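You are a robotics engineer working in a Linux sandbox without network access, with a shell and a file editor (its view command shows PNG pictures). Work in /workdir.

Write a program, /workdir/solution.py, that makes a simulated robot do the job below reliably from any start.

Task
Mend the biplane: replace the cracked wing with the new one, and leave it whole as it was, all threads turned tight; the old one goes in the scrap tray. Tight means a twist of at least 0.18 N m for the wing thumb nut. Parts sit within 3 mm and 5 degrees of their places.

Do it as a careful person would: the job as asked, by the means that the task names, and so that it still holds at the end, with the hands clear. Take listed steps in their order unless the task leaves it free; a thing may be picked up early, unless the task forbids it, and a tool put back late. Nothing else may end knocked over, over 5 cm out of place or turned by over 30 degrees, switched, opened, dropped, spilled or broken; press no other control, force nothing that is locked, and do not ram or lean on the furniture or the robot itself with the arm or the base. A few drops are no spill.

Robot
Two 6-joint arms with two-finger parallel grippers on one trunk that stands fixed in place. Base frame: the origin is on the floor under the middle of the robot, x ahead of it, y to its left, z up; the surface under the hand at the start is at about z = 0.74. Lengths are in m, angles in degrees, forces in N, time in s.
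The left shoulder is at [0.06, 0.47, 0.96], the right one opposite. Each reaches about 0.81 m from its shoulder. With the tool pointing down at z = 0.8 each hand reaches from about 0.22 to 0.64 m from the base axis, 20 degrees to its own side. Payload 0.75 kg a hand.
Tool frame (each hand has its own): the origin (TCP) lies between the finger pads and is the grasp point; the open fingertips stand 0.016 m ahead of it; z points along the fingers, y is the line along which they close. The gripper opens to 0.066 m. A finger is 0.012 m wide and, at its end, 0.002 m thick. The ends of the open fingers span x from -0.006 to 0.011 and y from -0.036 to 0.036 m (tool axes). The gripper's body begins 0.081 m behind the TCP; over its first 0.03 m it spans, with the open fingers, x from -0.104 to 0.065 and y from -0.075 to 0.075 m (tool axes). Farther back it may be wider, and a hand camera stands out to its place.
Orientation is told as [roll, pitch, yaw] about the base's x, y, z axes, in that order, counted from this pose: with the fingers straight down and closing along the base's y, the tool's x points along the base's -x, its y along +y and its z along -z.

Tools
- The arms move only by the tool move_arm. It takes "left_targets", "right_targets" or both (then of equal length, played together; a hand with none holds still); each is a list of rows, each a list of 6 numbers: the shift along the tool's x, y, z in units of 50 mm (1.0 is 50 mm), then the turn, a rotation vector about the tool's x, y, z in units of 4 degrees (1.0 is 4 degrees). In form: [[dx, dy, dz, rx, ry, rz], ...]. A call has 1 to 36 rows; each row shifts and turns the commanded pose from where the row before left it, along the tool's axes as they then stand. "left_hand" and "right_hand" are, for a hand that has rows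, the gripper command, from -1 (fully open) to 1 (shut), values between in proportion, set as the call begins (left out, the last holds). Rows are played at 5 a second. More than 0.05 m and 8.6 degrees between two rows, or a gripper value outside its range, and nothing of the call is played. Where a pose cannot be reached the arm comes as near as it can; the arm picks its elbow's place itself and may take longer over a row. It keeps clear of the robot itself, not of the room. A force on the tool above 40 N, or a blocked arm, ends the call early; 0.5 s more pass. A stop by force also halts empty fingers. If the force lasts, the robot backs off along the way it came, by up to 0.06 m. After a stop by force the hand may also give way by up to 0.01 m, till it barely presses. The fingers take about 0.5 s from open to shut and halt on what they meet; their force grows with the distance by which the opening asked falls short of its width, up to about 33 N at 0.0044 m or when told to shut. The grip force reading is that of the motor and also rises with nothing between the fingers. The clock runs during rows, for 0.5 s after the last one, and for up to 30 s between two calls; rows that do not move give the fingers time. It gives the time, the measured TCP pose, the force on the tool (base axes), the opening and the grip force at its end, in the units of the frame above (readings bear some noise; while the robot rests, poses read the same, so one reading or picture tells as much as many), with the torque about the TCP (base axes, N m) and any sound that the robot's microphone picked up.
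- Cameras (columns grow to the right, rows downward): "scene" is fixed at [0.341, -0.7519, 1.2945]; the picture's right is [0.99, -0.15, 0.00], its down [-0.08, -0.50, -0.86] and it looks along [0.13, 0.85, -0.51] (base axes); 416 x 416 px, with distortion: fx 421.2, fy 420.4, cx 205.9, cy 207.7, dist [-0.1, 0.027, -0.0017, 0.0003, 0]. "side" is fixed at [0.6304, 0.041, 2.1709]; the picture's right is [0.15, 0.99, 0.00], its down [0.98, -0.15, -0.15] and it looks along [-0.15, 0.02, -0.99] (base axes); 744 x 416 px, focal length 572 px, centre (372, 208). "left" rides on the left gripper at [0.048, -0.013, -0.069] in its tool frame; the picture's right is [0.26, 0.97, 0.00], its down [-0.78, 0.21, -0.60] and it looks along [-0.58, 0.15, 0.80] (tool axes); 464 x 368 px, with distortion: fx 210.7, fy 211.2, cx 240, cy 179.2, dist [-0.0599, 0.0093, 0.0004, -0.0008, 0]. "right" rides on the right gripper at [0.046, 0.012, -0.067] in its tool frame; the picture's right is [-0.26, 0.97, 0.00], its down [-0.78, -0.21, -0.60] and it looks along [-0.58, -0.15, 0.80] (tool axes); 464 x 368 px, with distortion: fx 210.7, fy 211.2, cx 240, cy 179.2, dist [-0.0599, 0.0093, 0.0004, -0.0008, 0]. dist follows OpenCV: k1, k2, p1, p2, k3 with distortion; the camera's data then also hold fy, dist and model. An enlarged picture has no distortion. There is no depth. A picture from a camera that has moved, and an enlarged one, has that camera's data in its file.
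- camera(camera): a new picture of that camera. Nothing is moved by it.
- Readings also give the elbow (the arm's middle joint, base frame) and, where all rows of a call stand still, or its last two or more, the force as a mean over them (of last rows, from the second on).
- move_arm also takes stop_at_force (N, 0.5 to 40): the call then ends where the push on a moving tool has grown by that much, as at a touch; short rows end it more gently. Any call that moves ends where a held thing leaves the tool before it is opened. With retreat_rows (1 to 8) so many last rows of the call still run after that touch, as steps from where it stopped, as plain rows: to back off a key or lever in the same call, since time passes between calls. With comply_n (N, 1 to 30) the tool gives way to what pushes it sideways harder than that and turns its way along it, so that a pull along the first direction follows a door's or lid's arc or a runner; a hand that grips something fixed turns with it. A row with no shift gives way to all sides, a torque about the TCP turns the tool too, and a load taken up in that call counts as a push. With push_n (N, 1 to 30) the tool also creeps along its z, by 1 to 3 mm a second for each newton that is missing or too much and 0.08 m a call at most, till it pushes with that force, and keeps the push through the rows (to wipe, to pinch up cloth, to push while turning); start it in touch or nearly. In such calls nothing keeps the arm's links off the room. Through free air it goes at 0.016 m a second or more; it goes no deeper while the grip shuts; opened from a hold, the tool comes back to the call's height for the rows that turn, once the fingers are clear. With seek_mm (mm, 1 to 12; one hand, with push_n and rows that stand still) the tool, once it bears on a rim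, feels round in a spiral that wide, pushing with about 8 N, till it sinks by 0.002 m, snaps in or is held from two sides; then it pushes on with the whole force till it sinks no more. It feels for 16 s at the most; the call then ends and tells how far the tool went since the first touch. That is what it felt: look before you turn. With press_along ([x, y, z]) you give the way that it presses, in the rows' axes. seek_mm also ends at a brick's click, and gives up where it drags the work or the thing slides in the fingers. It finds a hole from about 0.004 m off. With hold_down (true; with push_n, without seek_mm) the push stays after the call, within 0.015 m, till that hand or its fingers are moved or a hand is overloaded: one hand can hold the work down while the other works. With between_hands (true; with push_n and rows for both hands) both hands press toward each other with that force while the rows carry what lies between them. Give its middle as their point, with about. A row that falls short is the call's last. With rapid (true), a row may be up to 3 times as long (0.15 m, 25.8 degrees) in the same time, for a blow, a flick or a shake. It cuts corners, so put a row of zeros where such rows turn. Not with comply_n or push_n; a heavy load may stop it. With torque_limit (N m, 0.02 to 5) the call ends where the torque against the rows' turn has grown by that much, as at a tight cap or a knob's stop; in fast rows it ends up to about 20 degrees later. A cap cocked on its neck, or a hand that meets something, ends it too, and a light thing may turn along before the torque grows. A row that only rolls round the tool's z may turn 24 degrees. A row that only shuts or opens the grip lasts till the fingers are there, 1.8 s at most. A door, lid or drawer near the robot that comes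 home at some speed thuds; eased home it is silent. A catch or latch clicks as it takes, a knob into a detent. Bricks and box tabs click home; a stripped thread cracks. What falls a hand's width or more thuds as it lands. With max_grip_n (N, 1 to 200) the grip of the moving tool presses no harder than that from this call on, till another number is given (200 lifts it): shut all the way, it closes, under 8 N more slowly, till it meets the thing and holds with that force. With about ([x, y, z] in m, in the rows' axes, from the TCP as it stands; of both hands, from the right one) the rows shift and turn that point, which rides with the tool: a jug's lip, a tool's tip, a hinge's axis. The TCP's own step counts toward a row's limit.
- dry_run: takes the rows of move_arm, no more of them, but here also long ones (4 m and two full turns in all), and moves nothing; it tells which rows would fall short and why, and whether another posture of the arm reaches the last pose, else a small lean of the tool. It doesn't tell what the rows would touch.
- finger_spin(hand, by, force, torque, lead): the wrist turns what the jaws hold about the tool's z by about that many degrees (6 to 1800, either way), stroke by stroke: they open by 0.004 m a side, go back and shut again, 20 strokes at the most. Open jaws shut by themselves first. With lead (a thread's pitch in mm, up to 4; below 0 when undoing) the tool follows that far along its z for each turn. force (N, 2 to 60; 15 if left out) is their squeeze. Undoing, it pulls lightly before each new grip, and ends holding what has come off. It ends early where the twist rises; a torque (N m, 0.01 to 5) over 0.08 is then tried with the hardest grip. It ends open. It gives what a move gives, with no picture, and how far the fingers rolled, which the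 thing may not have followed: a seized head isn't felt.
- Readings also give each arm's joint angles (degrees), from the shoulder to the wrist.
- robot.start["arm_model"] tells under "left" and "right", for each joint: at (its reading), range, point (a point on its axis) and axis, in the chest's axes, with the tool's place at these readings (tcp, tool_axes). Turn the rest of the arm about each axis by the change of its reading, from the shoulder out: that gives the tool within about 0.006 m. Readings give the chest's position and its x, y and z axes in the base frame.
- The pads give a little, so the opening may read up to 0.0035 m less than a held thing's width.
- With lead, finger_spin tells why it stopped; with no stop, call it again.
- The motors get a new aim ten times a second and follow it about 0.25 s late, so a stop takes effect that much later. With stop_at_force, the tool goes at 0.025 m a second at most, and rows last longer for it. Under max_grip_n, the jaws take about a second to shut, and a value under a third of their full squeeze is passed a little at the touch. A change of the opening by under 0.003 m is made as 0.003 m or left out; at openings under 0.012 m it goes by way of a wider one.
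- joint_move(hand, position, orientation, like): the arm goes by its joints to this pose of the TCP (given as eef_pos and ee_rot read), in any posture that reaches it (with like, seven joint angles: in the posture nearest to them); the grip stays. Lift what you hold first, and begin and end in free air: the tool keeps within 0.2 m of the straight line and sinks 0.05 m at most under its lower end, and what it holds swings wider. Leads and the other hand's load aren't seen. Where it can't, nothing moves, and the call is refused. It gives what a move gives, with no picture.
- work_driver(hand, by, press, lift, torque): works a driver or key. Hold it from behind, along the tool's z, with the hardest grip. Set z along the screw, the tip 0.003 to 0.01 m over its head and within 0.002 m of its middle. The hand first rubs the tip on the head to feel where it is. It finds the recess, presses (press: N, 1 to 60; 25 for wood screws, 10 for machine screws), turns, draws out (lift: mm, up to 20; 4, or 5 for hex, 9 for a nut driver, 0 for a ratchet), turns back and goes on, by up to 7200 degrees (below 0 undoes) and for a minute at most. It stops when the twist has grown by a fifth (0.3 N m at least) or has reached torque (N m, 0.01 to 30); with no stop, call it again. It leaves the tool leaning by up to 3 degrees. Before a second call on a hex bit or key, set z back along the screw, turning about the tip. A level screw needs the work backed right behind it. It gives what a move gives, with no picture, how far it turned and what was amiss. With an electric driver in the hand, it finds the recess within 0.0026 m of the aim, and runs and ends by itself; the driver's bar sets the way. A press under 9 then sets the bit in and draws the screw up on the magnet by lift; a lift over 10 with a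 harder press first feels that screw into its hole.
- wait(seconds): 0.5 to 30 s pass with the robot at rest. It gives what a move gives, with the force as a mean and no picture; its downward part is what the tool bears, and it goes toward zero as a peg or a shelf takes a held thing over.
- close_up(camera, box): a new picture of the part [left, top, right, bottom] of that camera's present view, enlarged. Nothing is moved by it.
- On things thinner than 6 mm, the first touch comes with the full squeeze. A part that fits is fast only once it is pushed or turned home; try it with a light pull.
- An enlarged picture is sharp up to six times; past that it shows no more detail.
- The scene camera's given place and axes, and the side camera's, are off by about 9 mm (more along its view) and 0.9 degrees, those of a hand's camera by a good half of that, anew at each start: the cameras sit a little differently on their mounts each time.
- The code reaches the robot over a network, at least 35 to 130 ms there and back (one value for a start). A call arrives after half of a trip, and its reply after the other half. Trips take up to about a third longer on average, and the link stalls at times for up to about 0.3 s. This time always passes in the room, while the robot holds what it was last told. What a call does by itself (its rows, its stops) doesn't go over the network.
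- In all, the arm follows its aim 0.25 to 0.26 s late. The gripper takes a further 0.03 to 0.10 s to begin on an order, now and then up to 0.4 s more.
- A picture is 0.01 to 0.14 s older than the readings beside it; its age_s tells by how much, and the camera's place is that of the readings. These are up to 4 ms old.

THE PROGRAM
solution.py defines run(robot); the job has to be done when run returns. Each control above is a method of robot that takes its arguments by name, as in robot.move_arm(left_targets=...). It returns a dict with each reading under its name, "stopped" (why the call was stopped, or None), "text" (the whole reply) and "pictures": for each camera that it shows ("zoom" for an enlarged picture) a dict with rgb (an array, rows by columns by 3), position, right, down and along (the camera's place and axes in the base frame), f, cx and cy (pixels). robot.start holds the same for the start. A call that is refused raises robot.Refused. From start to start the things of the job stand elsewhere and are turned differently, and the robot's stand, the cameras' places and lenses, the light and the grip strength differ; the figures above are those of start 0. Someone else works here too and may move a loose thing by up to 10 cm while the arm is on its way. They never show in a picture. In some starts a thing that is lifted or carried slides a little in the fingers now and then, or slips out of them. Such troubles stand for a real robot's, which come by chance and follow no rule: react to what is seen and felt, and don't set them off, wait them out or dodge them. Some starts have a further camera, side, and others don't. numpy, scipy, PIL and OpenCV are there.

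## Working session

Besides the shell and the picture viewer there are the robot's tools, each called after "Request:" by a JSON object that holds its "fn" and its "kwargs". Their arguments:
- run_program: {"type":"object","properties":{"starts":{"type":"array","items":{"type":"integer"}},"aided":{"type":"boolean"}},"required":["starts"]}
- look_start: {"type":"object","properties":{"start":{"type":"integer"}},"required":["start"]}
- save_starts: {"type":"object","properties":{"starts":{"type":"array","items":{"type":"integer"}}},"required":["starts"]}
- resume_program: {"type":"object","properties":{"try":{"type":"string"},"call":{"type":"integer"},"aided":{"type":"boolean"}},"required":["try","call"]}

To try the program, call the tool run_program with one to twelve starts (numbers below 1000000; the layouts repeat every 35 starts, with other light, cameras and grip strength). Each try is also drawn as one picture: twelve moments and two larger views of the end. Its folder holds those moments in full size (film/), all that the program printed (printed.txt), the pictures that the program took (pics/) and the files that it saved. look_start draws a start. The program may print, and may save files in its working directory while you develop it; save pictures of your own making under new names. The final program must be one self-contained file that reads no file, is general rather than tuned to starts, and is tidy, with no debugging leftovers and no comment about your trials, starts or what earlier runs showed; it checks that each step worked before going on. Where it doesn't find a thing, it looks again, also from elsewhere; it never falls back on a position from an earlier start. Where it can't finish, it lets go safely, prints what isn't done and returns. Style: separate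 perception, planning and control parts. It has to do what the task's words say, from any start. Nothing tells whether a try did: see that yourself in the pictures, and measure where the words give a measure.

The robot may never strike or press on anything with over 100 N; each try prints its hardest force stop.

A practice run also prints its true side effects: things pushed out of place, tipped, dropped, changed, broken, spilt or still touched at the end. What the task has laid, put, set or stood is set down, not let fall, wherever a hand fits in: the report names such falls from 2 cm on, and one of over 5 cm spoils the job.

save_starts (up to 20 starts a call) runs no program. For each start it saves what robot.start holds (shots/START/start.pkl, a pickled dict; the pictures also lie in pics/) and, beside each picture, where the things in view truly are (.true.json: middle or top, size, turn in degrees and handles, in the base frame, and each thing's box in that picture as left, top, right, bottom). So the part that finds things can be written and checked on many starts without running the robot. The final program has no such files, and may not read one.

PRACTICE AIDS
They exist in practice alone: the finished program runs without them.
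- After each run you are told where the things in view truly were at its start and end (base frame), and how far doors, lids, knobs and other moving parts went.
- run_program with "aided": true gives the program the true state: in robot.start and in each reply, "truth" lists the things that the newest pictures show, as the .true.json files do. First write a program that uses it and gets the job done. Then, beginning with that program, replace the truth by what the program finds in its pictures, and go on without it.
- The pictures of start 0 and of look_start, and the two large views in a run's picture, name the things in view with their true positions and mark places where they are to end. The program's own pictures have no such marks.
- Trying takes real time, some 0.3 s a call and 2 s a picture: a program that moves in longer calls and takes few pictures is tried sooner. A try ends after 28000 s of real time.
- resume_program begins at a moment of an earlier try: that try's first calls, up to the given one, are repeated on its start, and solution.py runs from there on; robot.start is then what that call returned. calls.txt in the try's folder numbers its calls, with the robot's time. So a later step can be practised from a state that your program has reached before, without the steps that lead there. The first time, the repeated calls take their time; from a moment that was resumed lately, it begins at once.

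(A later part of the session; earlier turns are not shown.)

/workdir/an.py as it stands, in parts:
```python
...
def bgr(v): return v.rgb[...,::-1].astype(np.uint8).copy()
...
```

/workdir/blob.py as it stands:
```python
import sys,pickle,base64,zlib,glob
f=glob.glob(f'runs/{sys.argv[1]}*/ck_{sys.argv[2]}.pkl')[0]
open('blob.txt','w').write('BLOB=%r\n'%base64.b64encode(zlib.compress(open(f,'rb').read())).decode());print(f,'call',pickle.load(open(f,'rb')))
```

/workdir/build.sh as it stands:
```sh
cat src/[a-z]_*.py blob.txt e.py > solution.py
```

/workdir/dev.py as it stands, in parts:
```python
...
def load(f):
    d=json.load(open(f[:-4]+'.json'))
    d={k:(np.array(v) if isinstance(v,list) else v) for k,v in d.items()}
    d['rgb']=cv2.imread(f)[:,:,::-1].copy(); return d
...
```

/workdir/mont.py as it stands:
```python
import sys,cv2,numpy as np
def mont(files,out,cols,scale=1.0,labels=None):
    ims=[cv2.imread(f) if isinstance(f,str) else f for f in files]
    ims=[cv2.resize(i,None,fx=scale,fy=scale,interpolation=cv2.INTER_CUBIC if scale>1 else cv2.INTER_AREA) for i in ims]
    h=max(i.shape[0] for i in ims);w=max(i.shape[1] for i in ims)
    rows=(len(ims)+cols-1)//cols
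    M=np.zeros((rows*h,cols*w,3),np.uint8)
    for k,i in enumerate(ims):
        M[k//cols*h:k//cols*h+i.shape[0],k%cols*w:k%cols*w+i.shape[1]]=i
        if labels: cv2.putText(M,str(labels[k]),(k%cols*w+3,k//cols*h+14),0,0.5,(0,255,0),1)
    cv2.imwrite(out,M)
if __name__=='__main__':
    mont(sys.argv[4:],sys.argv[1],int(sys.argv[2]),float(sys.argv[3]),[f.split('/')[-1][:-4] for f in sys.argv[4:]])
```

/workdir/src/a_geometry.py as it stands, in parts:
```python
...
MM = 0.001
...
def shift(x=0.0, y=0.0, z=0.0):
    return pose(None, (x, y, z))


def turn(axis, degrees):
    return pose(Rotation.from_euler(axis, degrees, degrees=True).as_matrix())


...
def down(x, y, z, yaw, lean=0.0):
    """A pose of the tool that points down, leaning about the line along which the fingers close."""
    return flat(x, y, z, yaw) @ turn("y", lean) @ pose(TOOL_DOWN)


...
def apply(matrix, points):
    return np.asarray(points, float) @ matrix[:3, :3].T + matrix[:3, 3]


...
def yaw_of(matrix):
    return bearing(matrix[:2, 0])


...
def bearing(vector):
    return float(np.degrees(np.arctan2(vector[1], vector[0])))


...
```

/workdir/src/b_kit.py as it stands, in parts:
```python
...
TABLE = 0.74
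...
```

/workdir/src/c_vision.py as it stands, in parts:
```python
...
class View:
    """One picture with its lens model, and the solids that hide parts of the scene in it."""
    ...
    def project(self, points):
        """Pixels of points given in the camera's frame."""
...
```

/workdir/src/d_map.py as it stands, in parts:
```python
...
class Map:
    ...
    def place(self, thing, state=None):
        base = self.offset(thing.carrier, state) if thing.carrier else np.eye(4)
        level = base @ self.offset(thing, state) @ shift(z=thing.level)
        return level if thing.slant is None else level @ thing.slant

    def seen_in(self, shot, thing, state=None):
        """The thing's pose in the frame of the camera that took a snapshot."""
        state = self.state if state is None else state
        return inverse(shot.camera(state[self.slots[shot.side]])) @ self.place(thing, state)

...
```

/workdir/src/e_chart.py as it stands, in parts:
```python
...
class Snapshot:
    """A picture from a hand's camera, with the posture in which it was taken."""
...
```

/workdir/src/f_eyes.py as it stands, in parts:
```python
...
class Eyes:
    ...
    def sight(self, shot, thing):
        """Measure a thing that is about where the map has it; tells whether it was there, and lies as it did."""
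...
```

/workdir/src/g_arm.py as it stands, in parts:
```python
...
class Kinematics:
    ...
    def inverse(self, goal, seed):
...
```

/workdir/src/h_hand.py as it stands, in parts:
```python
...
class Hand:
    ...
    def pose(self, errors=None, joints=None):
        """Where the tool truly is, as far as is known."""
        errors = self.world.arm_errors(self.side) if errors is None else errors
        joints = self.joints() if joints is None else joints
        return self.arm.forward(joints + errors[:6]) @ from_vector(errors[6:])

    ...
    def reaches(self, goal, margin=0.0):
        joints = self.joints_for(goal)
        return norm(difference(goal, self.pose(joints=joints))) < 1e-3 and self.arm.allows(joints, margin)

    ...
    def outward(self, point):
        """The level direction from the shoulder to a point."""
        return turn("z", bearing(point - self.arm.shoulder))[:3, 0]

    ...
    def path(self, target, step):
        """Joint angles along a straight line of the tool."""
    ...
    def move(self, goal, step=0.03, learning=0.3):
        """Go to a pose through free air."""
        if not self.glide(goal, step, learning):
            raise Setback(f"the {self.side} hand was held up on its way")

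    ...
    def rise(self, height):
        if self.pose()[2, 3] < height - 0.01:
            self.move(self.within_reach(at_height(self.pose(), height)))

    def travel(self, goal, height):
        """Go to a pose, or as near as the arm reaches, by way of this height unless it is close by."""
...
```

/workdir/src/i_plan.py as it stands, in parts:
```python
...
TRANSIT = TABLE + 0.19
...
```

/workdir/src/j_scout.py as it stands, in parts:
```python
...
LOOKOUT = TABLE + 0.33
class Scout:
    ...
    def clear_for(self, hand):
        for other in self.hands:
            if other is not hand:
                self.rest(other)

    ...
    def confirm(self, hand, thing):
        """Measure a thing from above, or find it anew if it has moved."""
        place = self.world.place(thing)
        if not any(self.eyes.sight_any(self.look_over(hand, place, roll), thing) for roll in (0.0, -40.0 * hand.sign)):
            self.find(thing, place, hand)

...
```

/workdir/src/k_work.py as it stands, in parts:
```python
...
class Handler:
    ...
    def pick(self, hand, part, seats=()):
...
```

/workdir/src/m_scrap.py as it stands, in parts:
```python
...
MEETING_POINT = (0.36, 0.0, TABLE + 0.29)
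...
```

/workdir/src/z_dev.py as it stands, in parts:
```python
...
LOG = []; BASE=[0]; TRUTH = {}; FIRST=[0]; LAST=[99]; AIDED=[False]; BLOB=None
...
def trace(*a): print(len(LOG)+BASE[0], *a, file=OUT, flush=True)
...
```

```bash
cd /workdir; grep -n -A40 "SETBACK.*slipped" runs/035_start69/out.txt | grep -v -E "update|guess" | cut -c1-180 | head -40; echo; grep -B14 "SETBACK.*slipped" runs/035_start69/out.txt | cut -c1-180; echo; grep -B14 -A40 "SETBACK.*slipped" runs/035_start78/out.txt | grep -v -E "update" | cut -c1-180 | head -70
```

```text
205:208 SETBACK the cracked wing slipped out of the fingers [ 440.49 -175.58 1059.93]
206-211 move right [ 440.49 -175.58 1070.  ] [-0.04 -1.52  0.5  -0.31  0.1  -0.02] [-3.7, -3.3, -4.4]
208-213 move right [ 440.49 -175.58 1070.  ] [-0.39 -0.7   0.52 -0.11  0.01  0.25] [5.4, 4.1, 2.7]
211-214 enter cracked wing [415.92 215.13 776.19] 6.9 askew True on stud False
212-214 FOUND cracked wing [415.92 215.13 776.19] -71 7 truth [None, None, None, None]
213-215 move right [ 300.  -469.8 1070. ] [ 0.38 -0.06 -1.56 -0.15  0.53  0.17] [0.4, 0.3, 1.6]
214-216 move left [424.79 188.83 930.  ] [-0.49  0.17 -2.31  0.03  0.15 -0.07] [-0.2, -0.6, -1.5]
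215-217 move left [424.79 188.83 892.37] [-0.52  0.5  -1.15  0.06  0.05  0.03] [0.4, -0.2, -0.7]
216-218 no sight cracked wing 64 0.15
217-218 SETBACK the cracked wing is not where it was last seen [415.92 215.13 776.19]
218-219 move left [425.31 188.33 976.19] [ 0.71  0.41  0.43  0.06  0.13 -0.11] [1.0, -1.1, -0.6]
219-220 move left [415.92 215.13 976.19] [ 0.06  1.56 -1.38  0.15  0.1   0.23] [6.8, -3.8, 2.2]
220-222 move left [415.92 215.13 976.19] [ 0.96 -0.34  1.52  0.01 -0.21 -0.07] [1.1, 0.1, -2.0]
221-224 move left [415.92 215.13 976.19] [-1.5   0.89 -3.68  0.44  0.65  0.33] [4.6, -2.9, 0.6]
223-226 move left [ 416.68  214.34 1070.  ] [ 0.94 -0.88 -0.23 -0.15 -0.16 -0.22] [-3.5, 2.0, -4.1]
224-227 move left [ 280.   100.2 1070. ] [-1.09 -0.13 -0.38 -0.27  0.23 -0.06] [2.1, -3.1, 1.9]
225-229 move left [ 310.   100.2 1070. ] [ 0.4   0.58  0.46  0.19 -0.22  0.11] [2.9, -7.2, 2.3]
226-231 move left [ 310.   470.2 1070. ] [ 2.07 -0.38 -3.05 -0.01  0.39 -0.08] [-0.7, 0.0, -0.6]
227-233 move left [ 280.   470.2 1070. ] [-1.13 -0.71  1.1   0.12 -0.11  0.07] [-0.6, -0.2, -1.3]
228-235 move left [435.14  44.05 950.  ] [ 0.54  0.73  1.   -0.14 -0.01 -0.06] [7.7, -10.2, 2.3]
229-237 move left [435.14  44.05 950.  ] [-0.02 -0.14  0.1  -0.05  0.08 -0.06] [2.9, -3.1, 1.2]
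230-239 move left [ 395.51   89.22 1070.  ] [-0.47  0.7   3.1  -0.1  -0.1  -0.01] [11.2, -12.8, 6.7]
231-240 move left [ 300.   470.2 1070. ] [ 0.84 -0.93 -0.93 -0.09  0.19 -0.11] [-4.1, -0.3, -0.7]
232-241 move right [ 280.   -99.8 1070. ] [ 0.42  1.91 -2.65 -0.23 -0.09 -0.18] [-0.8, -1.6, 1.4]
233-243 move right [ 310.   -99.8 1070. ] [ 1.9   1.03  0.51 -0.31 -0.3  -0.16] [-0.7, -1.1, -1.0]
234-245 move right [ 310.  -469.8 1070. ] [ 0.76 -1.34 -1.31 -0.03  0.27 -0.01] [-0.9, 1.4, 0.4]
235-247 move right [ 280.  -469.8 1070. ] [-1.48  0.33  2.85 -0.06 -0.37  0.22] [1.7, 0.4, -1.4]
236-248 SETBACK the cracked wing is nowhere to be seen [0. 0. 0.]
237-249 move left [415.92 215.13 976.19] [ 1.3  -1.18  0.78  0.19 -0.27 -0.02] [3.1, -1.9, 0.9]
238-251 move left [415.92 215.13 976.19] [-0.15  0.26  0.49 -0.17 -0.11  0.08] [4.0, -2.3, 0.4]
239-253 move left [415.92 215.13 976.19] [-1.07 -0.61  0.09  0.31  0.1  -0.32] [4.7, -3.2, 0.5]
241-255 move left [ 417.05  215.73 1070.  ] [-0.25  0.45 -0.17 -0.05 -0.19 -0.04] [-5.2, 3.1, -3.7]
242-256 move left [ 280.   100.2 1070. ] [-0.81  1.04 -0.2  -0.04  0.18  0.05] [3.7, -5.1, 3.8]
243-258 move left [ 310.   100.2 1070. ] [ 0.56 -1.3  -1.37  0.21 -0.17 -0.05] [1.8, -3.4, 2.2]
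244-260 move left [ 310.   470.2 1070. ] [ 2.29 -0.64 -1.41  0.04  0.33  0.1 ] [-2.0, 0.3, 1.7]
245-262 move left [ 280.   470.2 1070. ] [-1.64 -0.58  1.58 -0.12 -0.17 -0.27] [-0.2, 0.3, -1.4]

193 load cracked wing 202 0.87 [-0.06  0.22 -0.47 -0.11 -0.11  0.31]
194 move left [ 421.58   72.78 1020.  ] [-0.06 -0.86  4.19 -0.41 -0.17 -0.12] [10.8, -12.4, 4.6]
195 move left [ 360.11   -2.84 1031.78] [ 0.53  1.55  3.51 -0.81 -0.14  0.01] [0.4, -1.3, -3.0]
196 load cracked wing 167 0.61 [ 0.05 -0.08 -0.01  0.06 -0.06 -0.18]
197 move right [ 359.56 -126.29 1080.94] [-1.62 -0.81  2.79  0.36 -0.07 -0.09] [0.9, 0.6, -0.9]
198 handover 174 0.89 [ 0.07  0.14  0.55  0.57 -0.31 -0.4 ]
199 move right [ 359.98  -56.99 1081.68] [-0.01 -1.35  4.2   0.49 -0.43  0.04] [0.0, 0.2, -1.0]
200 handover 179 0.84 [ 1.06 -0.64  0.06 -0.19  0.23 -0.06]
201 move right [ 360.21  -16.96 1083.5 ] [-0.75 -0.04  0.59  0.25 -0.02  0.02] [4.3, 2.5, -1.5]
205 move left [ 360.     66.   1029.56] [ 0.28  0.95  1.62 -0.07 -0.08  0.1 ] [2.6, -1.3, -1.3]
206 move left [ 359.72   65.06 1070.  ] [ 0.92 -0.32  1.1  -0.1  -0.13  0.13] [-0.5, -0.7, -1.3]
207 move left [ 300.   470.2 1070. ] [ 0.47 -0.14 -3.16  0.15  0.48  0.16] [0.8, 0.3, 1.9]
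208 TEXT heard: thud | stopped in row 13 (right hand): the held thing left the tool; the commanded pose is now the measured one
208 CUT heard: thud | stopped in row 13 (right hand): the held thing left the tool; the commanded pose is now the measured one
208 SETBACK the cracked wing slipped out of the fingers [ 440.49 -175.58 1059.93]

309 rise of upper wing 143 0.03124693332601236
309 ===== 9 put on and tighten the thumb nut t 466.9
310 move left [380.23 172.62 930.  ] [-0.58  0.17  0.11  0.16  0.15 -0.16] [2.0, -2.9, 0.5]
311 move left [516.19 648.11 930.  ] [ 0.57 -1.45  0.33 -0.05  0.08 -0.12] [3.6, 1.4, 0.8]
312 move left [516.19 648.11 877.  ] [ 0.08  0.75  0.53  0.09 -0.18 -0.13] [1.1, 0.6, -0.2]
314 move left [516.01 647.85 782.  ] [ 1.13  0.96 -0.98  0.06 -0.04 -0.02] [-3.3, -1.7, -0.8]
316 move left [516.2  647.96 757.  ] [-0.93  0.23 -1.84 -0.    0.04  0.12] [1.1, 1.2, -0.4]
322 servo 6 0 [-0.15  0.24  0.39] [-0.01  0.46  0.12]
324 move left [515.43 647.39 776.83] [ 0.71  0.61  1.38  0.13 -0.07  0.1 ] [5.0, 1.0, -1.7]
325 load thumb nut 58 0.69 [-0.15  0.08  0.34 -0.12  0.19 -0.54]
326 CUT stopped in row 5 (left hand): the held thing left the tool; the commanded pose is now the measured one
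326 SETBACK the thumb nut slipped out of the fingers [514.57 647.59 894.74]
329 move left [514.   647.44 930.  ] [ 2.01  0.78  2.93  0.18 -0.26 -0.  ] [-2.3, -1.2, -2.9]
330 move left [ 514.57  647.59 1070.  ] [ 0.85 -0.07  2.14 -0.   -0.18  0.11] [-4.6, -1.1, -4.2]
331 guess thumb nut [540. 544. 753.] 59 0.74
331 enter thumb nut [542.75 543.78 746.64] 0.1 askew True on stud False
331 FOUND thumb nut [542.75 543.78 746.64] 13 0 truth [None, None, None, None]
332 move left [542.76 543.76 930.  ] [-2.67  0.98  0.85 -0.03 -0.09  0.29] [9.5, 1.3, 2.0]
333 move left [542.76 543.76 877.  ] [-0.87  0.15 -0.89  0.05  0.12  0.1 ] [-4.6, -0.4, -1.5]
334 enter thumb nut [541.27 543.19 749.  ] 0.9 askew False on stud False
335 move left [541.27 543.19 788.36] [ 1.6   0.54 -0.52  0.14  0.    0.16] [-4.2, -1.1, 0.4]
337 move left [541.78 543.01 763.36] [ 0.59  0.25 -0.2   0.01  0.02  0.07] [-3.9, -0.2, -0.6]
337 servo 0 0 [ 0.62  0.16 -0.2 ] [0.01 0.02 0.07]
339 move left [541.49 543.07 784.18] [ 1.48  0.21  2.46  0.   -0.28  0.1 ] [2.7, 0.0, -1.6]
340 load thumb nut 39 0.55 [ 0.43  0.18 -1.31 -0.04  0.02 -1.41]
341 move left [540.01 542.86 930.  ] [ 0.23 -0.28  3.33 -0.01 -0.14 -0.02] [11.4, 1.7, 0.9]
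342 move left [403.9  127.96 930.  ] [ 0.41 -0.4   1.34 -0.28  0.13 -0.01] [-3.2, 2.8, -1.9]
343 move left [403.9  127.96 894.59] [-1.31  0.34  0.91 -0.28  0.13 -0.  ] [-2.3, 1.8, -1.8]
344 no load sight thumb nut 22 0.3
345 move left [354.18 161.61 894.48] [ 0.37 -0.87  1.43 -0.18 -0.17 -0.12] [1.1, -0.5, -2.0]
346 no load sight thumb nut 19 0.29
347 move left [354.53 161.42 887.98] [ 0.01 -0.31  0.65 -0.23 -0.08  0.02] [0.9, -1.8, -0.6]
348 no load sight thumb nut 21 0.33
349 move left [355.15 160.84 887.18] [-0.27  0.1   0.92  0.04  0.05  0.01] [0.8, -2.1, -1.9]
349 servo 1 1 [-0.35 -0.13  0.63] [0.07 0.08 0.01]
350 no load sight thumb nut 20 0.31
350 lined up 1 [-0.32  0.17  0.56] [0.49 0.54 0.01]
352 no load sight thumb nut 16 0.24
352 dip thumb nut 4.5 off [-0.04 -0.82] pivot 0.1 [-0.5, -0.2, 2.9]
353 PRESS 10.5 2.4935237366188 [0.2, -0.3, 2.6]
354 PRESS 10.5 2.3128884737285538 [3.8, -0.9, 3.3]
355 stroke 84 0.8648 0.009 [1.2, -0.3, 2.6] 0.8675
356 PRESS 0.0 6.300611296376117 [0.1, 0.1, 6.3]
360 no sight thumb nut 29 0.44
```

View /workdir/runs/035_start69/film.png

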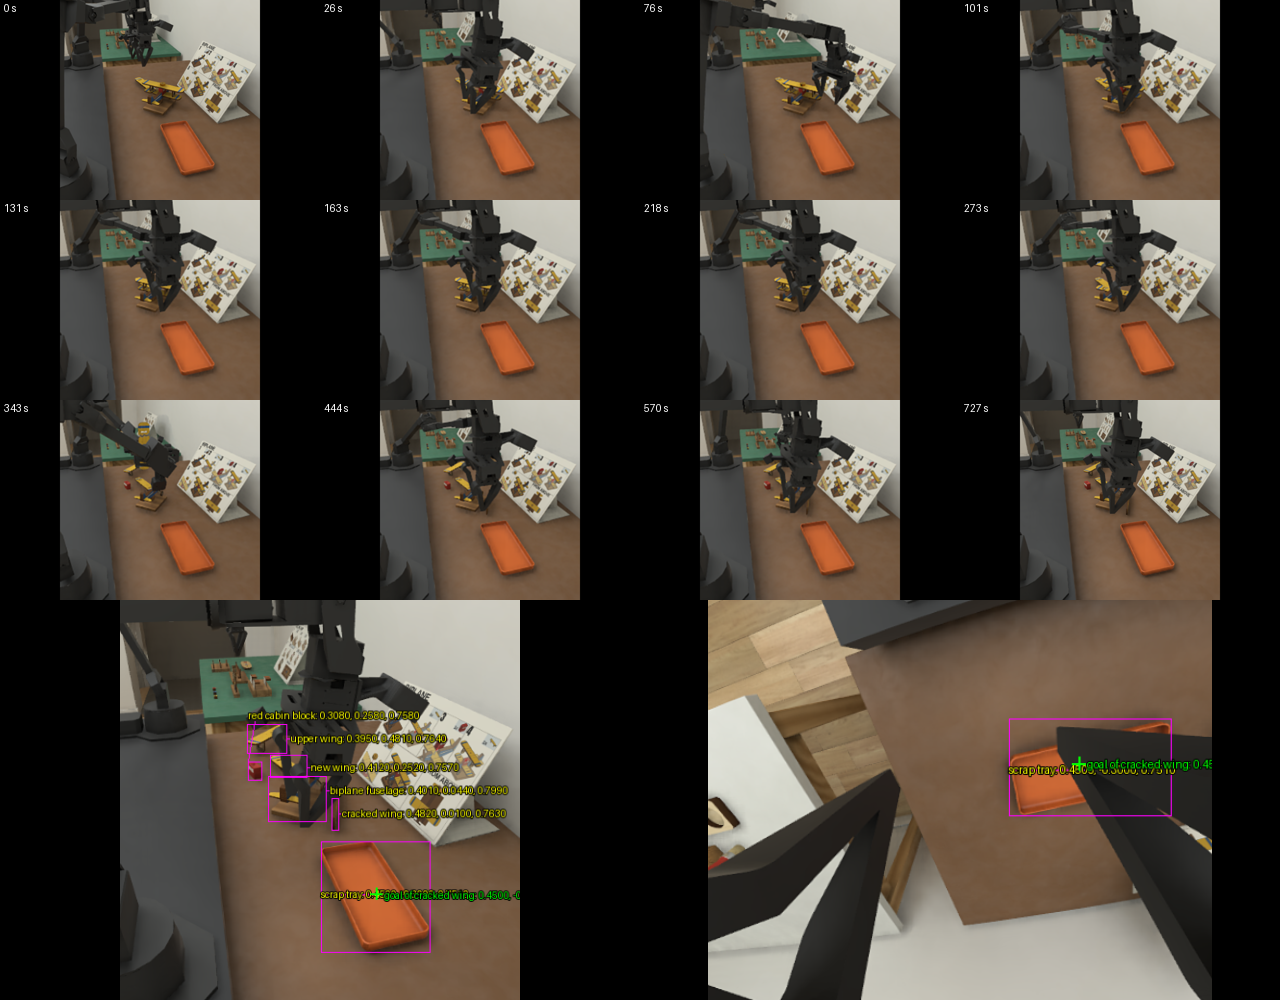

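```bash
cd /workdir; grep -A60 "^356 PRESS" runs/035_start78/out.txt | grep -v -E "update" | cut -c1-180 | head -30; cat pv.py; python3 pv.py 035_start78 331,334,336,340,344,360
```

```text
356 PRESS 0.0 6.300611296376117 [0.1, 0.1, 6.3]
360 no sight thumb nut 29 0.44
361 move left [353.33 167.91 872.77] [ 2.21 -2.86  5.73 -0.79 -0.63  0.03] [0.3, -0.2, -0.8]
362 move left [353.33 167.91 872.77] [-0.17 -1.32  2.01 -0.11 -0.42  0.14] [5.6, -4.9, 0.4]
364 move left [353.33 167.91 872.77] [ 0.29 -1.17  2.01 -0.38 -0.1   0.23] [3.1, -2.0, 0.0]
365 servo 5 3 [ 0.76 -0.89 -0.42] [-0.61 -0.32  0.23]
367 SETBACK the fingers did not close on the thumb nut [0. 0. 0.]
368 move left [353.75 168.08 930.  ] [ 0.1  -0.16  2.33 -0.13 -0.18  0.01] [2.4, -2.3, -0.6]
369 move left [353.33 167.91 930.  ] [ 0.09  0.39  0.39  0.02 -0.24  0.05] [3.7, -2.9, 0.3]
370 no sight thumb nut 33 0.53
371 move left [352.88 167.56 897.77] [ 0.75 -1.73  0.12 -0.35 -0.1  -0.15] [2.0, -1.8, -0.3]
372 no sight thumb nut 35 0.33
373 move left [352.59 167.64 872.77] [ 0.82 -0.14  0.34  0.02 -0.22  0.1 ] [2.8, -3.0, 0.0]
373 servo 0 0 [0.67 0.49 0.34] [ 0.02 -0.22  0.1 ]
375 SETBACK the fingers did not close on the thumb nut [0. 0. 0.]
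376 move left [352.66 168.37 930.  ] [-0.6   0.64  1.9   0.1   0.04  0.02] [2.6, -2.4, -0.6]
377 move left [352.59 167.64 930.  ] [ 0.24 -0.79  0.57 -0.06 -0.27  0.02] [1.3, -1.9, -1.4]
378 no sight thumb nut 19 0.21
379 move left [352.63 167.52 897.77] [ 0.7  -0.05  0.06 -0.11  0.02 -0.12] [-0.6, 0.2, -0.6]
380 no sight thumb nut 34 0.22
381 move left [353.12 167.75 872.77] [ 2.09 -0.94  0.14 -0.11  0.02 -0.01] [-1.1, 0.4, -0.9]
383 servo 2 0 [ 0.14  0.79 -0.81] [ 0.16  0.37 -0.02]
385 SETBACK the fingers did not close on the thumb nut [0. 0. 0.]
386 move left [352.44 168.19 930.  ] [ 0.7  -0.67 -0.97  0.05  0.13  0.01] [3.1, -3.3, 0.2]
387 move left [353.12 167.75 930.  ] [ 0.78 -0.51  0.58 -0.15  0.1  -0.1 ] [2.8, -3.1, -0.2]
388 no sight thumb nut 36 0.3
389 move left [353.1  167.68 897.77] [ 0.08 -0.08 -0.45 -0.14  0.1  -0.12] [1.5, -1.4, 0.2]
390 no sight thumb nut 26 0.16
391 move left [353.34 167.84 872.77] [-0.09 -0.22 -1.26  0.15 -0.04  0.05] [-0.4, -1.0, -0.8]
394 move left [353.34 167.84 872.77] [ 0.62 -1.02  0.51  0.01 -0.22  0.05] [-2.9, 2.0, -1.4]
# python3 pv.py RUN n1,n2,... : montage of the pictures at or before these calls
from an import *
st,L=pickle.load(open(glob.glob(f'runs/{sys.argv[1]}*')[0]+'/log.pkl','rb'));P={n:r['pictures'][k['camera']]['rgb'] for n,name,k,r,rd in L if name=='camera'}
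ims=[]
for n in map(int,sys.argv[2].split(',')):
    m=max(k for k in P if k<=n);im=np.ascontiguousarray(np.array(P[m],np.uint8)[...,::-1]);cv2.putText(im,str(m),(4,16),0,.55,(255,255,255),2);ims.append(im)
c=min(3,len(ims))
while len(ims)%c: ims.append(ims[0]*0)
cv2.imwrite('tmp/a.png',np.vstack([np.hstack(ims[i:i+c]) for i in range(0,len(ims),c)]))
```

View /workdir/tmp/a.png

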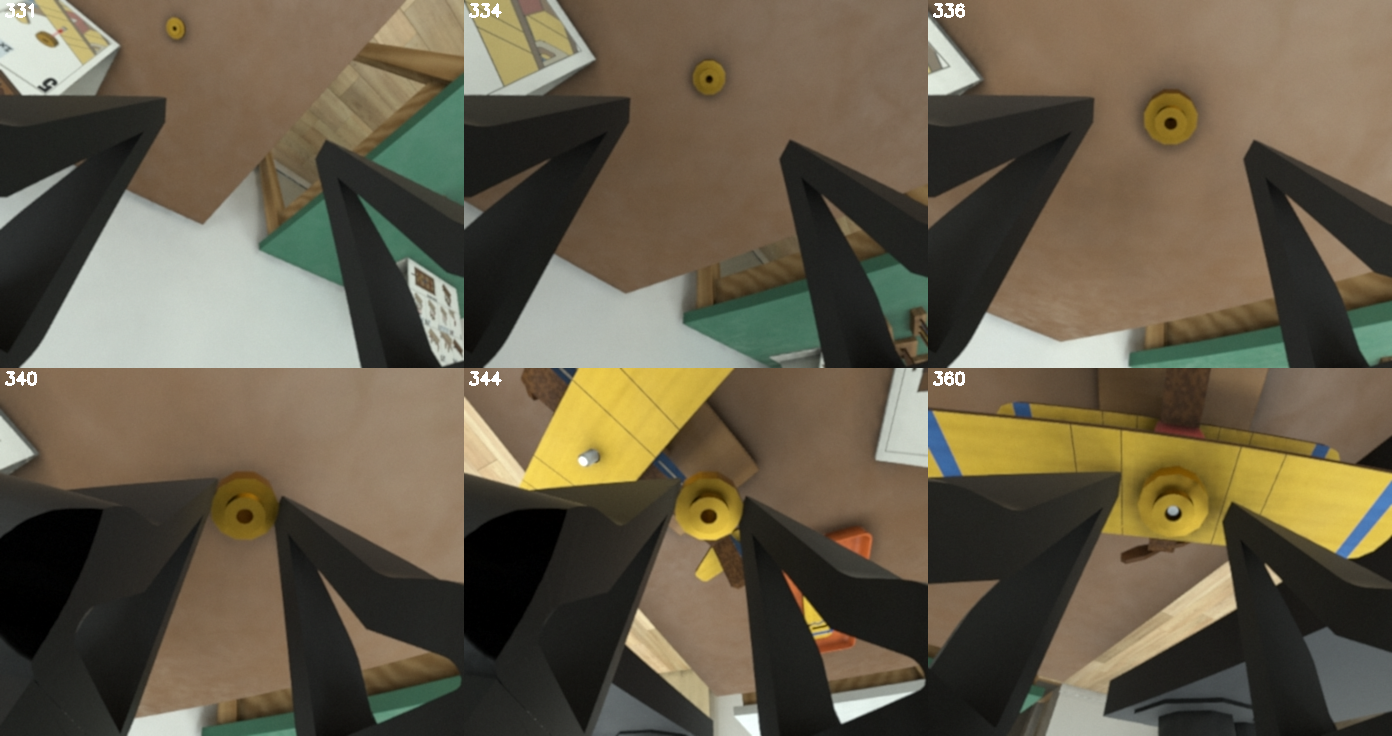

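```bash
cd /workdir; cat > tmp/z.py <<'EOF'
import sys; sys.path.insert(0,'.')
from an import *
def P(run):
    st,L=pickle.load(open(glob.glob(f'runs/{run}*')[0]+'/log.pkl','rb'));return {n:np.array(r['pictures'][k['camera']]['rgb'],np.uint8)[...,::-1] for n,name,k,r,rd in L if name=='camera'}
a=P('035_start78');print(list(a))
b=P('034_start62');print(list(b))
c=P('035_start69');print(list(c))
EOF
python3 tmp/z.py; grep -n -E "=====|SETBACK" runs/035_start78/out.txt | cut -c1-100; python3 -c "
import json,glob
f=glob.glob('shots/0/pics/*scene*.true.json')[0];print(open(f).read()[:3000])"
```

```text
[5, 7, 9, 11, 13, 15, 17, 19, 21, 24, 28, 32, 34, 36, 46, 53, 63, 70, 79, 92, 99, 106, 110, 115, 118, 120, 124, 127, 132, 135, 137, 141, 144, 149, 152, 154, 161, 164, 166, 168, 177, 180, 182, 189, 191, 196, 198, 203, 207, 209, 211, 214, 216, 218, 220, 228, 230, 232, 234, 237, 241, 243, 247, 251, 253, 255, 260, 262, 264, 267, 271, 273, 278, 282, 284, 286, 288, 290, 292, 294, 296, 302, 304, 306, 309, 313, 315, 325, 331, 334, 336, 340, 344, 346, 348, 350, 352, 360, 370, 372, 378, 380, 388, 390, 400, 402]
[3, 5, 7, 9, 11, 13, 15, 17, 19, 22, 26, 30, 32, 34, 48, 51, 53, 65, 67, 83, 93, 102, 109, 116, 125, 132, 140, 144, 149, 152, 154, 168, 170, 173, 176, 179, 182, 184, 187, 190, 192, 195, 198, 201]
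[5, 7, 9, 11, 13, 15, 17, 19, 21, 24, 28, 32, 34, 36, 46, 49, 51, 62, 73, 82, 97, 106, 113, 122, 129, 133, 138, 141, 143, 153, 156, 161, 164, 166, 170, 173, 178, 181, 183, 193, 196, 198, 200, 212, 214, 218, 221, 223, 225, 228, 230, 232, 234, 236, 238, 242, 244, 246, 248, 250, 252, 254, 257, 259, 261, 263, 265, 267, 271, 273, 275, 277, 279, 281, 283, 286, 288, 290, 292, 294, 296, 300, 302, 304, 306, 308, 310, 312, 315, 317, 319, 321, 323, 325, 329, 331, 333, 335]
1:0 ===== 0 find the things t 0.0
47:28 ===== 1 bring the plane within reach t 73.7
54:32 ===== 2 take off the thumb nut t 87.1
115:115 ===== 3 take off the upper wing t 221.2
134:132 ===== 4 take off the cabin t 246.6
153:149 ===== 5 put the cracked wing in the scrap tray t 270.2
191:191 ===== 6 put on the new wing t 337.5
239:237 ===== 7 put on the cabin t 391.9
277:267 ===== 8 put on the upper wing t 424.4
327:309 ===== 9 put on and tighten the thumb nut t 466.9
339:326 SETBACK the thumb nut slipped out of the fingers [514.57 647.59 894.74]
384:367 SETBACK the fingers did not close on the thumb nut [0. 0. 0.]
395:375 SETBACK the fingers did not close on the thumb nut [0. 0. 0.]
405:385 SETBACK the fingers did not close on the thumb nut [0. 0. 0.]
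416:397 SETBACK the fingers did not close on the thumb nut [0. 0. 0.]
427:405 SETBACK the fingers did not close on the thumb nut [0. 0. 0.]
{"time_s": 0.0, "things": [{"name": "biplane fuselage", "centre": [0.451, 0.126, 0.799], "size": [0.11, 0.196, 0.117], "yaw": 140.0, "tilt": 0, "foot_top_z": [0.74, 0.857], "box": [155, 173, 231, 241]}, {"name": "new wing", "centre": [0.472, 0.361, 0.757], "size": [0.2, 0.046, 0.006], "yaw": -72.0, "tilt": 0, "foot_top_z": [0.754, 0.76], "box": [172, 161, 197, 185]}, {"name": "red cabin block", "centre": [0.473, 0.152, 0.822], "size": [0.024, 0.045, 0.036], "yaw": 140.0, "tilt": 0, "foot_top_z": [0.804, 0.84], "box": [193, 184, 210, 198]}, {"name": "upper wing", "centre": [0.473, 0.152, 0.822], "size": [0.224, 0.046, 0.048], "yaw": 140.0, "tilt": 0, "foot_top_z": [0.798, 0.846], "box": [160, 166, 246, 203]}, {"name": "wing thumb nut", "centre": [0.473, 0.152, 0.852], "size": [0.028, 0.028, 0.013], "yaw": 140.0, "tilt": 0, "foot_top_z": [0.846, 0.859], "box": [196, 171, 208, 179]}, {"name": "cracked wing", "centre": [0.473, 0.152, 0.801], "size": [0.2, 0.046, 0.006], "yaw": 140.0, "tilt": 0, "foot_top_z": [0.798, 0.804], "box": [166, 181, 240, 210]}, {"name": "scrap tray", "top": [0.55, -0.2, 0.744], "size": [0.26, 0.11], "yaw": -90.0}, {"name": "scrap tray", "centre": [0.55, -0.2, 0.751], "size": [0.27, 0.12, 0.022], "yaw": -90.0, "tilt": 0, "foot_top_z": [0.74, 0.762], "box": [226, 256, 332, 374]}]}
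```

```bash
cd /workdir; cat >> tmp/z.py <<'EOF'
def crop(im,x,y,w,h,k): return cv2.resize(np.ascontiguousarray(im[y:y+h,x:x+w]),None,fx=k,fy=k,interpolation=cv2.INTER_CUBIC)
cv2.imwrite('tmp/a.png',np.vstack([np.hstack([b[168],b[170],b[173]]),np.hstack([c[212],c[236],c[238]]),np.hstack([a[149],a[241],a[198]])]))
EOF
python3 tmp/z.py >/dev/null
```

```text
(no output)
```

View /workdir/tmp/a.png

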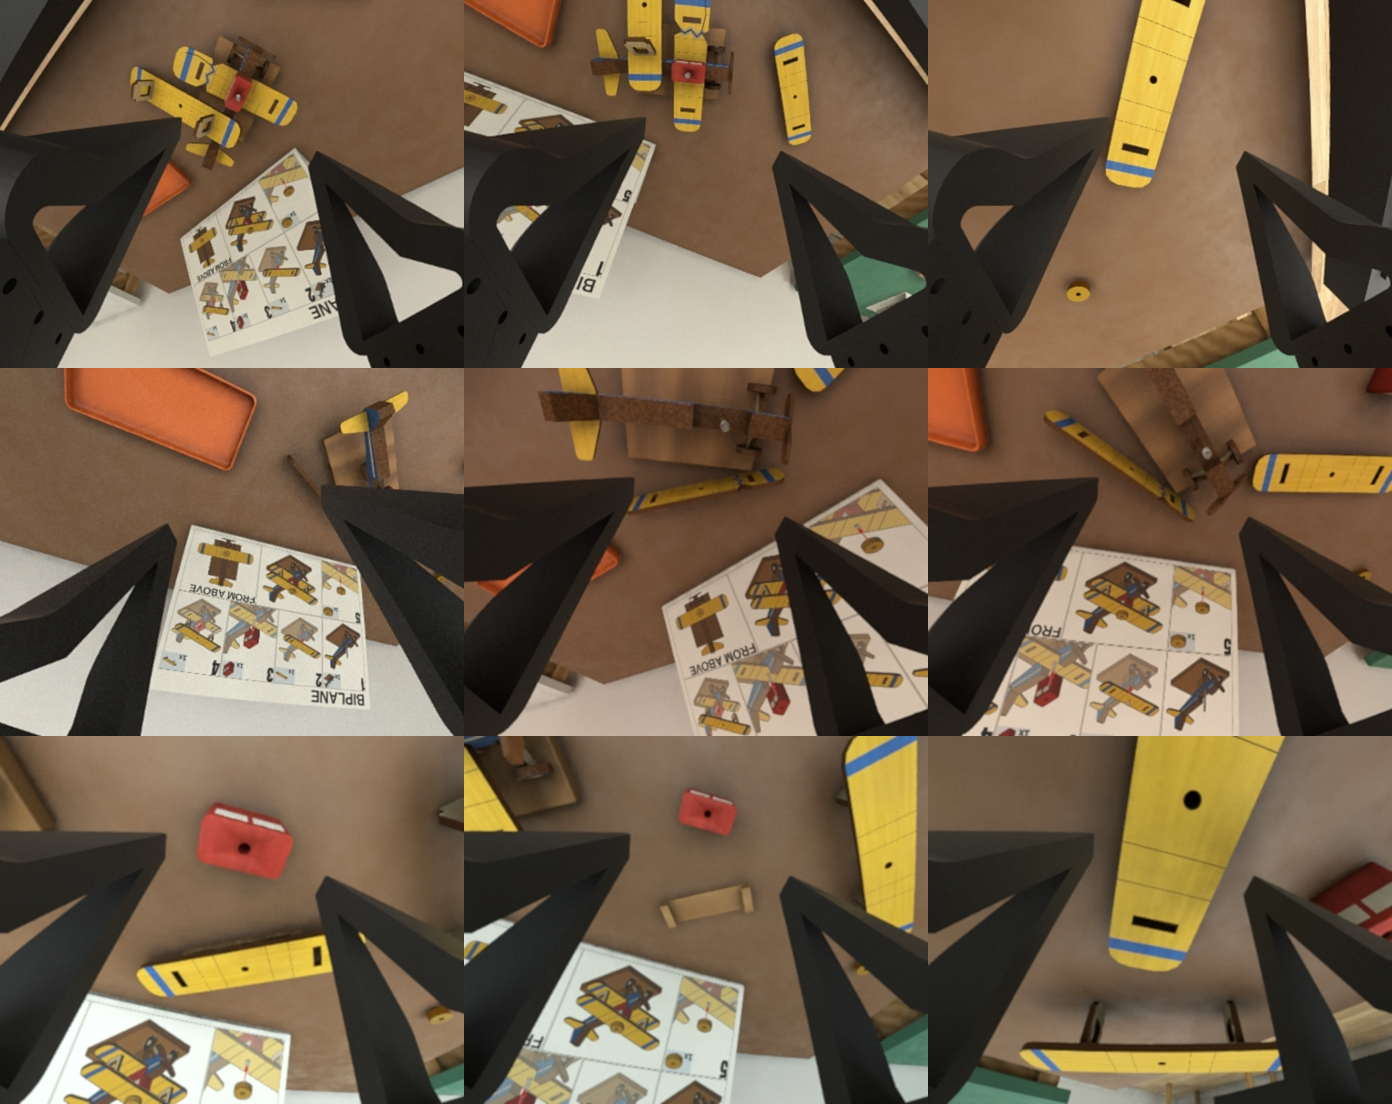

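```bash
cd /workdir; cat > e.py <<'EOF'
def experiment(job):
    h,kit,W=job.worker,job.kit,job.world
    keep=[]
    job.scout.clear_for(h)
    for part,z,back in((kit.cabin,0.05,0.05),(kit.upper_wing,0.06,0.05),(kit.nut,0.025,0.03)):
        job.scout.confirm(h,part)
        for yaw in ((0,90,180,270) if part is kit.cabin else (0,180) if part is kit.upper_wing else (0,)):
            P=W.place(part)
            tgt=P@shift(x=(-1 if yaw==0 else 1)*0.11) if part is kit.upper_wing else P
            goal=down(*tgt[:2,3],TABLE+z+.01,yaw_of(P)+yaw,-15)
            goal=shift(*(back*turn('z',yaw_of(P)+yaw+180)[:3,0]))@goal
            if not h.reaches(goal): trace('skip',part.name,yaw);continue
            try: h.travel(goal,TRANSIT)
            except Setback as e: trace(e);continue
            s=Snapshot(h);ok=job.eyes.sight(s,part)
            keep.append((part.name,s.view.rgb.astype(np.uint8),W.seen_in(s,part),len(LOG)+BASE[0],ok))
            h.rise(TRANSIT)
    pickle.dump(keep,open('geo.pkl','wb'))
    # the nut's underside, seen by the other hand
    job.handler.pick(h,kit.nut)
    h.travel(down(*MEETING_POINT,90*h.sign,90)@shift(z=-0.02),LOOKOUT-.05)
    o=job.helper
    o.move(down(*MEETING_POINT,90*o.sign,90)@shift(z=-0.05))
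    Snapshot(o);Snapshot(h)
    o.move(o.pose()@shift(z=-0.07))
EOF
python3 blob.py 035_start78 6; sh build.sh
```

```text
runs/035_start78/ck_6.pkl call (191, 6)
```

Request:
{"fn": "resume_program", "kwargs": {"try": "035_start78", "call": 191, "aided": true}}

```text
start 78: the program ran to its end; ended at 442 s after 57 calls; force stops 0; side effects: plane nut is still touched; picture: runs/036_start78/film.png
truly, at the start (base frame, m): biplane fuselage middle [0.374, 0.123, 0.799], turned -160.0 degrees; new wing middle [0.477, 0.371, 0.757], turned -61.0 degrees; red cabin block middle [0.362, 0.155, 0.822], turned -160.0 degrees; upper wing middle [0.362, 0.155, 0.822], turned -160.0 degrees; wing thumb nut middle [0.362, 0.155, 0.852], turned -160.0 degrees; cracked wing middle [0.362, 0.155, 0.801], turned -160.0 degrees; scrap tray top [0.5, -0.15, 0.744], turned -90.0 degrees; wing rest middle [0.477, 0.371, 0.747], turned -61.0 degrees; scrap tray middle [0.5, -0.15, 0.751], turned -90.0 degrees; leaflet middle [0.688, 0.255, 0.873], turned -98.0 degrees
truly, at the end (base frame, m): biplane fuselage middle [0.376, 0.126, 0.799], turned -157.0 degrees; new wing middle [0.477, 0.371, 0.757], turned -61.0 degrees; red cabin block middle [0.37, 0.342, 0.758], turned 180.0 degrees; upper wing middle [0.363, 0.51, 0.764], turned -135.0 degrees; wing thumb nut middle [0.366, 0.006, 1.027], turned 179.0 degrees; cracked wing middle [0.502, -0.149, 0.747], turned -90.0 degrees; scrap tray top [0.5, -0.15, 0.744], turned -90.0 degrees; scrap tray middle [0.5, -0.15, 0.751], turned -90.0 degrees; leaflet middle [0.688, 0.255, 0.873], turned -98.0 degrees
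```

```bash
cd /workdir; cat > tmp/g.py <<'EOF'
import sys; sys.path.insert(0,'.')
from an import *
keep=pickle.load(open('runs/036_start78/geo.pkl','rb'))
st,L=pickle.load(open('runs/036_start78/log.pkl','rb'))
V={n:View(r['pictures'][k['camera']]) for n,name,k,r,rd in L if name=='camera'}
def rect(v,T,o,u,w,nu,nw,k):
    U,Wd=np.meshgrid(np.arange(nu*k)/k,np.arange(nw*k)/k)
    P=(np.array(o)+U[...,None]*u+Wd[...,None]*w)*MM
    px=v.project(apply(T,P)).astype(np.float32)
    im=cv2.remap(bgr(v),px[...,0],px[...,1],cv2.INTER_CUBIC)
    im[::10*k,::4]=255;im[::4,::10*k]=255
    return im
ims=[]
for name,rgb,T,n,ok in keep:
    eye=inverse(T)[:3,3]*1000;print(name,n,ok,eye)
    v=V[n]
    if name=='cabin':
        if abs(eye[0])>abs(eye[1]): ims.append(rect(v,T,(np.sign(eye[0])*12,-30,10),(0,1,0),(0,0,-1),60,60,6))
        else: ims.append(rect(v,T,(-30,np.sign(eye[1])*22.5,10),(1,0,0),(0,0,-1),60,60,6))
    if name=='upper wing': ims.append(rect(v,T,(np.sign(eye[0])*65,-30,10),(0,1,0),(0,0,-1),60,60,6))
    if name=='thumb nut': ims.append(rect(v,T,(-30,30,0),(1,0,0),(0,-1,0),60,60,6))
ns=sorted(V)[-2:]
for n in ns: ims.append(cv2.resize(bgr(V[n])[80:200,180:300],(360,360),interpolation=cv2.INTER_CUBIC))
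while len(ims)%4: ims.append(ims[0]*0)
cv2.imwrite('tmp/a.png',np.vstack([np.hstack(ims[i:i+4]) for i in range(0,len(ims),4)]))
EOF
python3 tmp/g.py; grep skip runs/036_start78/out.txt
```

```text
cabin 198 True [-104.321  -12.264   75.355]
cabin 202 True [  11.127 -103.79    74.923]
cabin 206 True [105.6    12.049  76.195]
cabin 210 True [-12.258 104.1    76.846]
upper wing 217 True [-212.235  -12.173   76.594]
upper wing 221 True [210.783  14.646  73.91 ]
thumb nut 228 True [-83.582  -7.294  74.519]
```

View /workdir/tmp/a.png

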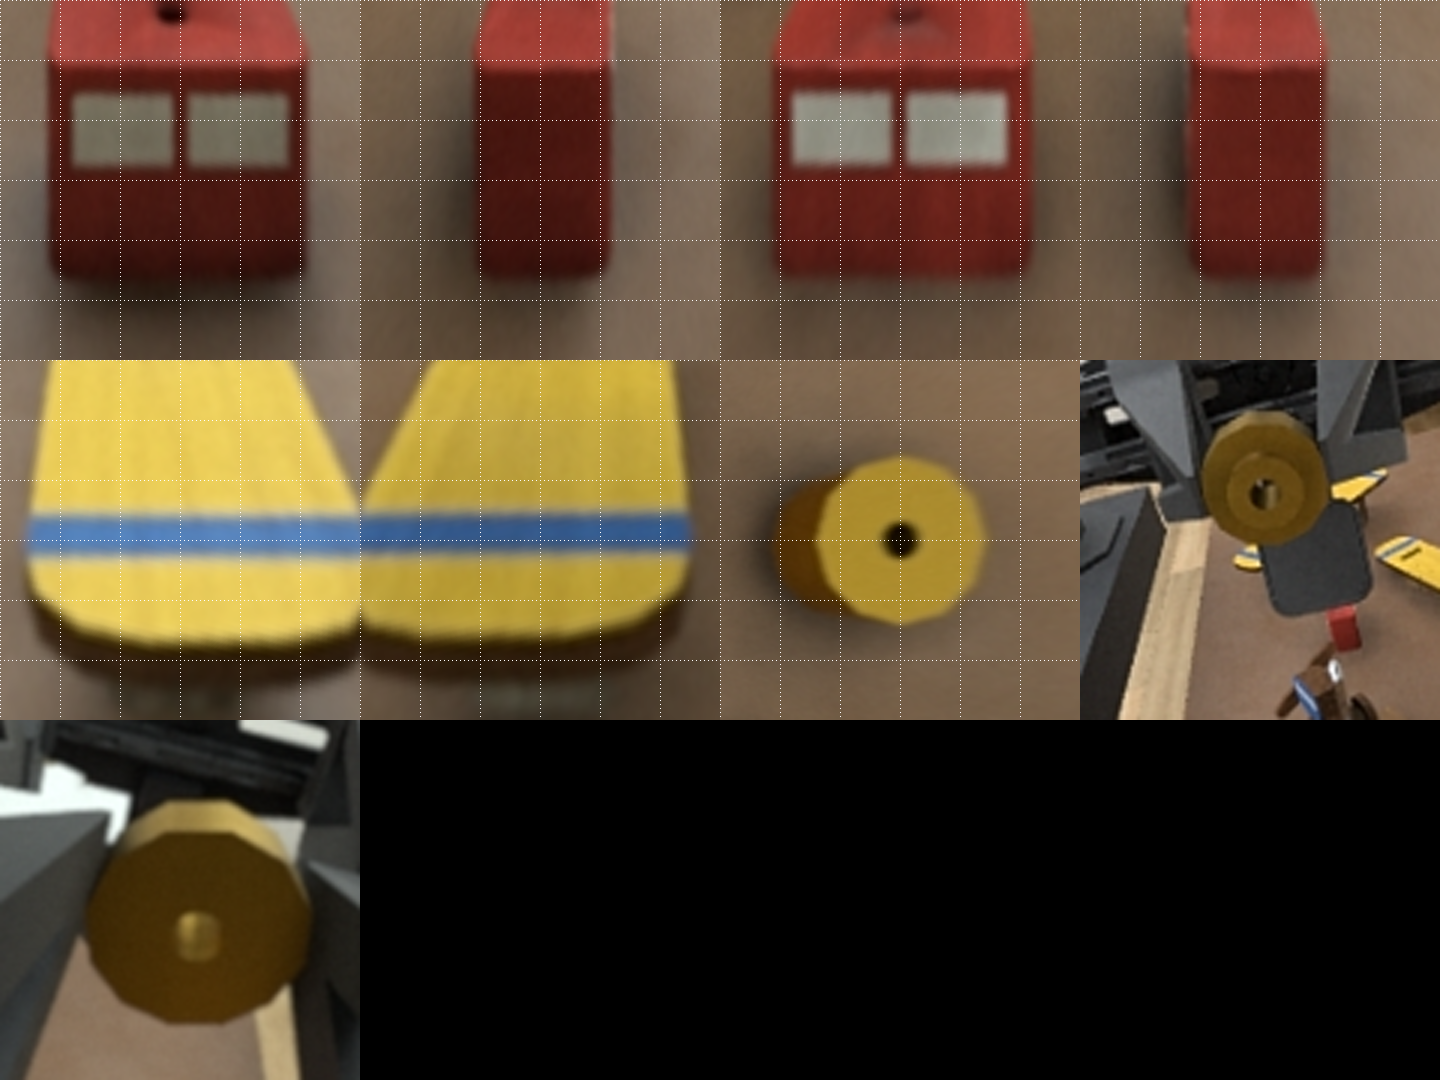

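```bash
cd /workdir; cat > e.py <<'EOF'
def experiment(job):
    h,kit,W=job.worker,job.kit,job.world
    job.scout.clear_for(h)
    P=W.place(kit.nut);h.travel(down(*(P[:2,3]-0.12*h.outward(P[:3,3])[:2]),TRANSIT,bearing(h.outward(P[:3,3]))),TRANSIT)
    s=Snapshot(h);u=s.view.project(W.seen_in(s,kit.nut)[:3,3])
    out=[LOG[-1][3]]
    for box in ([u[0]-60,u[1]-60,u[0]+60,u[1]+60],[0,0,150,120]):
        r=job.link.robot.close_up(camera='left',box=[int(b) for b in box]);out.append(r)
        trace(box,r['text'][:400],{k:(v if k!='rgb' else v.shape) for k,v in r['pictures']['zoom'].items()},list(r))
    trace({k:(v if k!='rgb' else v.shape) for k,v in out[0]['pictures']['left'].items()})
    job.handler.pick(h,kit.upper_wing)
    h.travel(down(*MEETING_POINT,90*h.sign,90)@shift(z=-0.04),LOOKOUT-.05)
    o=job.helper
    for dz in (0.0,):
        o.move(shift(z=dz)@down(*MEETING_POINT,90*o.sign,90)@shift(z=-0.07)@shift(x=0.06))
        Snapshot(o)
        r=job.link.robot.close_up(camera='right',box=[120,60,360,300]);out.append(r)
    pickle.dump(out,open('geo.pkl','wb'))
    trace(np.degrees(h.arm.limits))
EOF
sh build.sh
```

```text
(no output)
```

Request:
{"fn": "resume_program", "kwargs": {"try": "035_start78", "call": 191, "aided": true}}

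```text
start 78: the program ran to its end; ended at 372 s after 25 calls; force stops 0; side effects: plane upper is still touched; picture: runs/037_start78/film.png
truly, at the start (base frame, m): biplane fuselage middle [0.374, 0.123, 0.799], turned -160.0 degrees; new wing middle [0.477, 0.371, 0.757], turned -61.0 degrees; red cabin block middle [0.362, 0.155, 0.822], turned -160.0 degrees; upper wing middle [0.362, 0.155, 0.822], turned -160.0 degrees; wing thumb nut middle [0.362, 0.155, 0.852], turned -160.0 degrees; cracked wing middle [0.362, 0.155, 0.801], turned -160.0 degrees; scrap tray top [0.5, -0.15, 0.744], turned -90.0 degrees; wing rest middle [0.477, 0.371, 0.747], turned -61.0 degrees; scrap tray middle [0.5, -0.15, 0.751], turned -90.0 degrees; leaflet middle [0.688, 0.255, 0.873], turned -98.0 degrees
truly, at the end (base frame, m): biplane fuselage middle [0.376, 0.126, 0.799], turned -157.0 degrees; new wing middle [0.477, 0.371, 0.757], turned -61.0 degrees; red cabin block middle [0.37, 0.342, 0.758], turned 180.0 degrees; upper wing middle [0.365, 0.013, 1.054], turned -76.0 degrees; wing thumb nut middle [0.525, 0.646, 0.746], turned 135.0 degrees; cracked wing middle [0.502, -0.149, 0.747], turned -90.0 degrees; scrap tray top [0.5, -0.15, 0.744], turned -90.0 degrees; scrap tray middle [0.5, -0.15, 0.751], turned -90.0 degrees; leaflet middle [0.688, 0.255, 0.873], turned -98.0 degrees
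```

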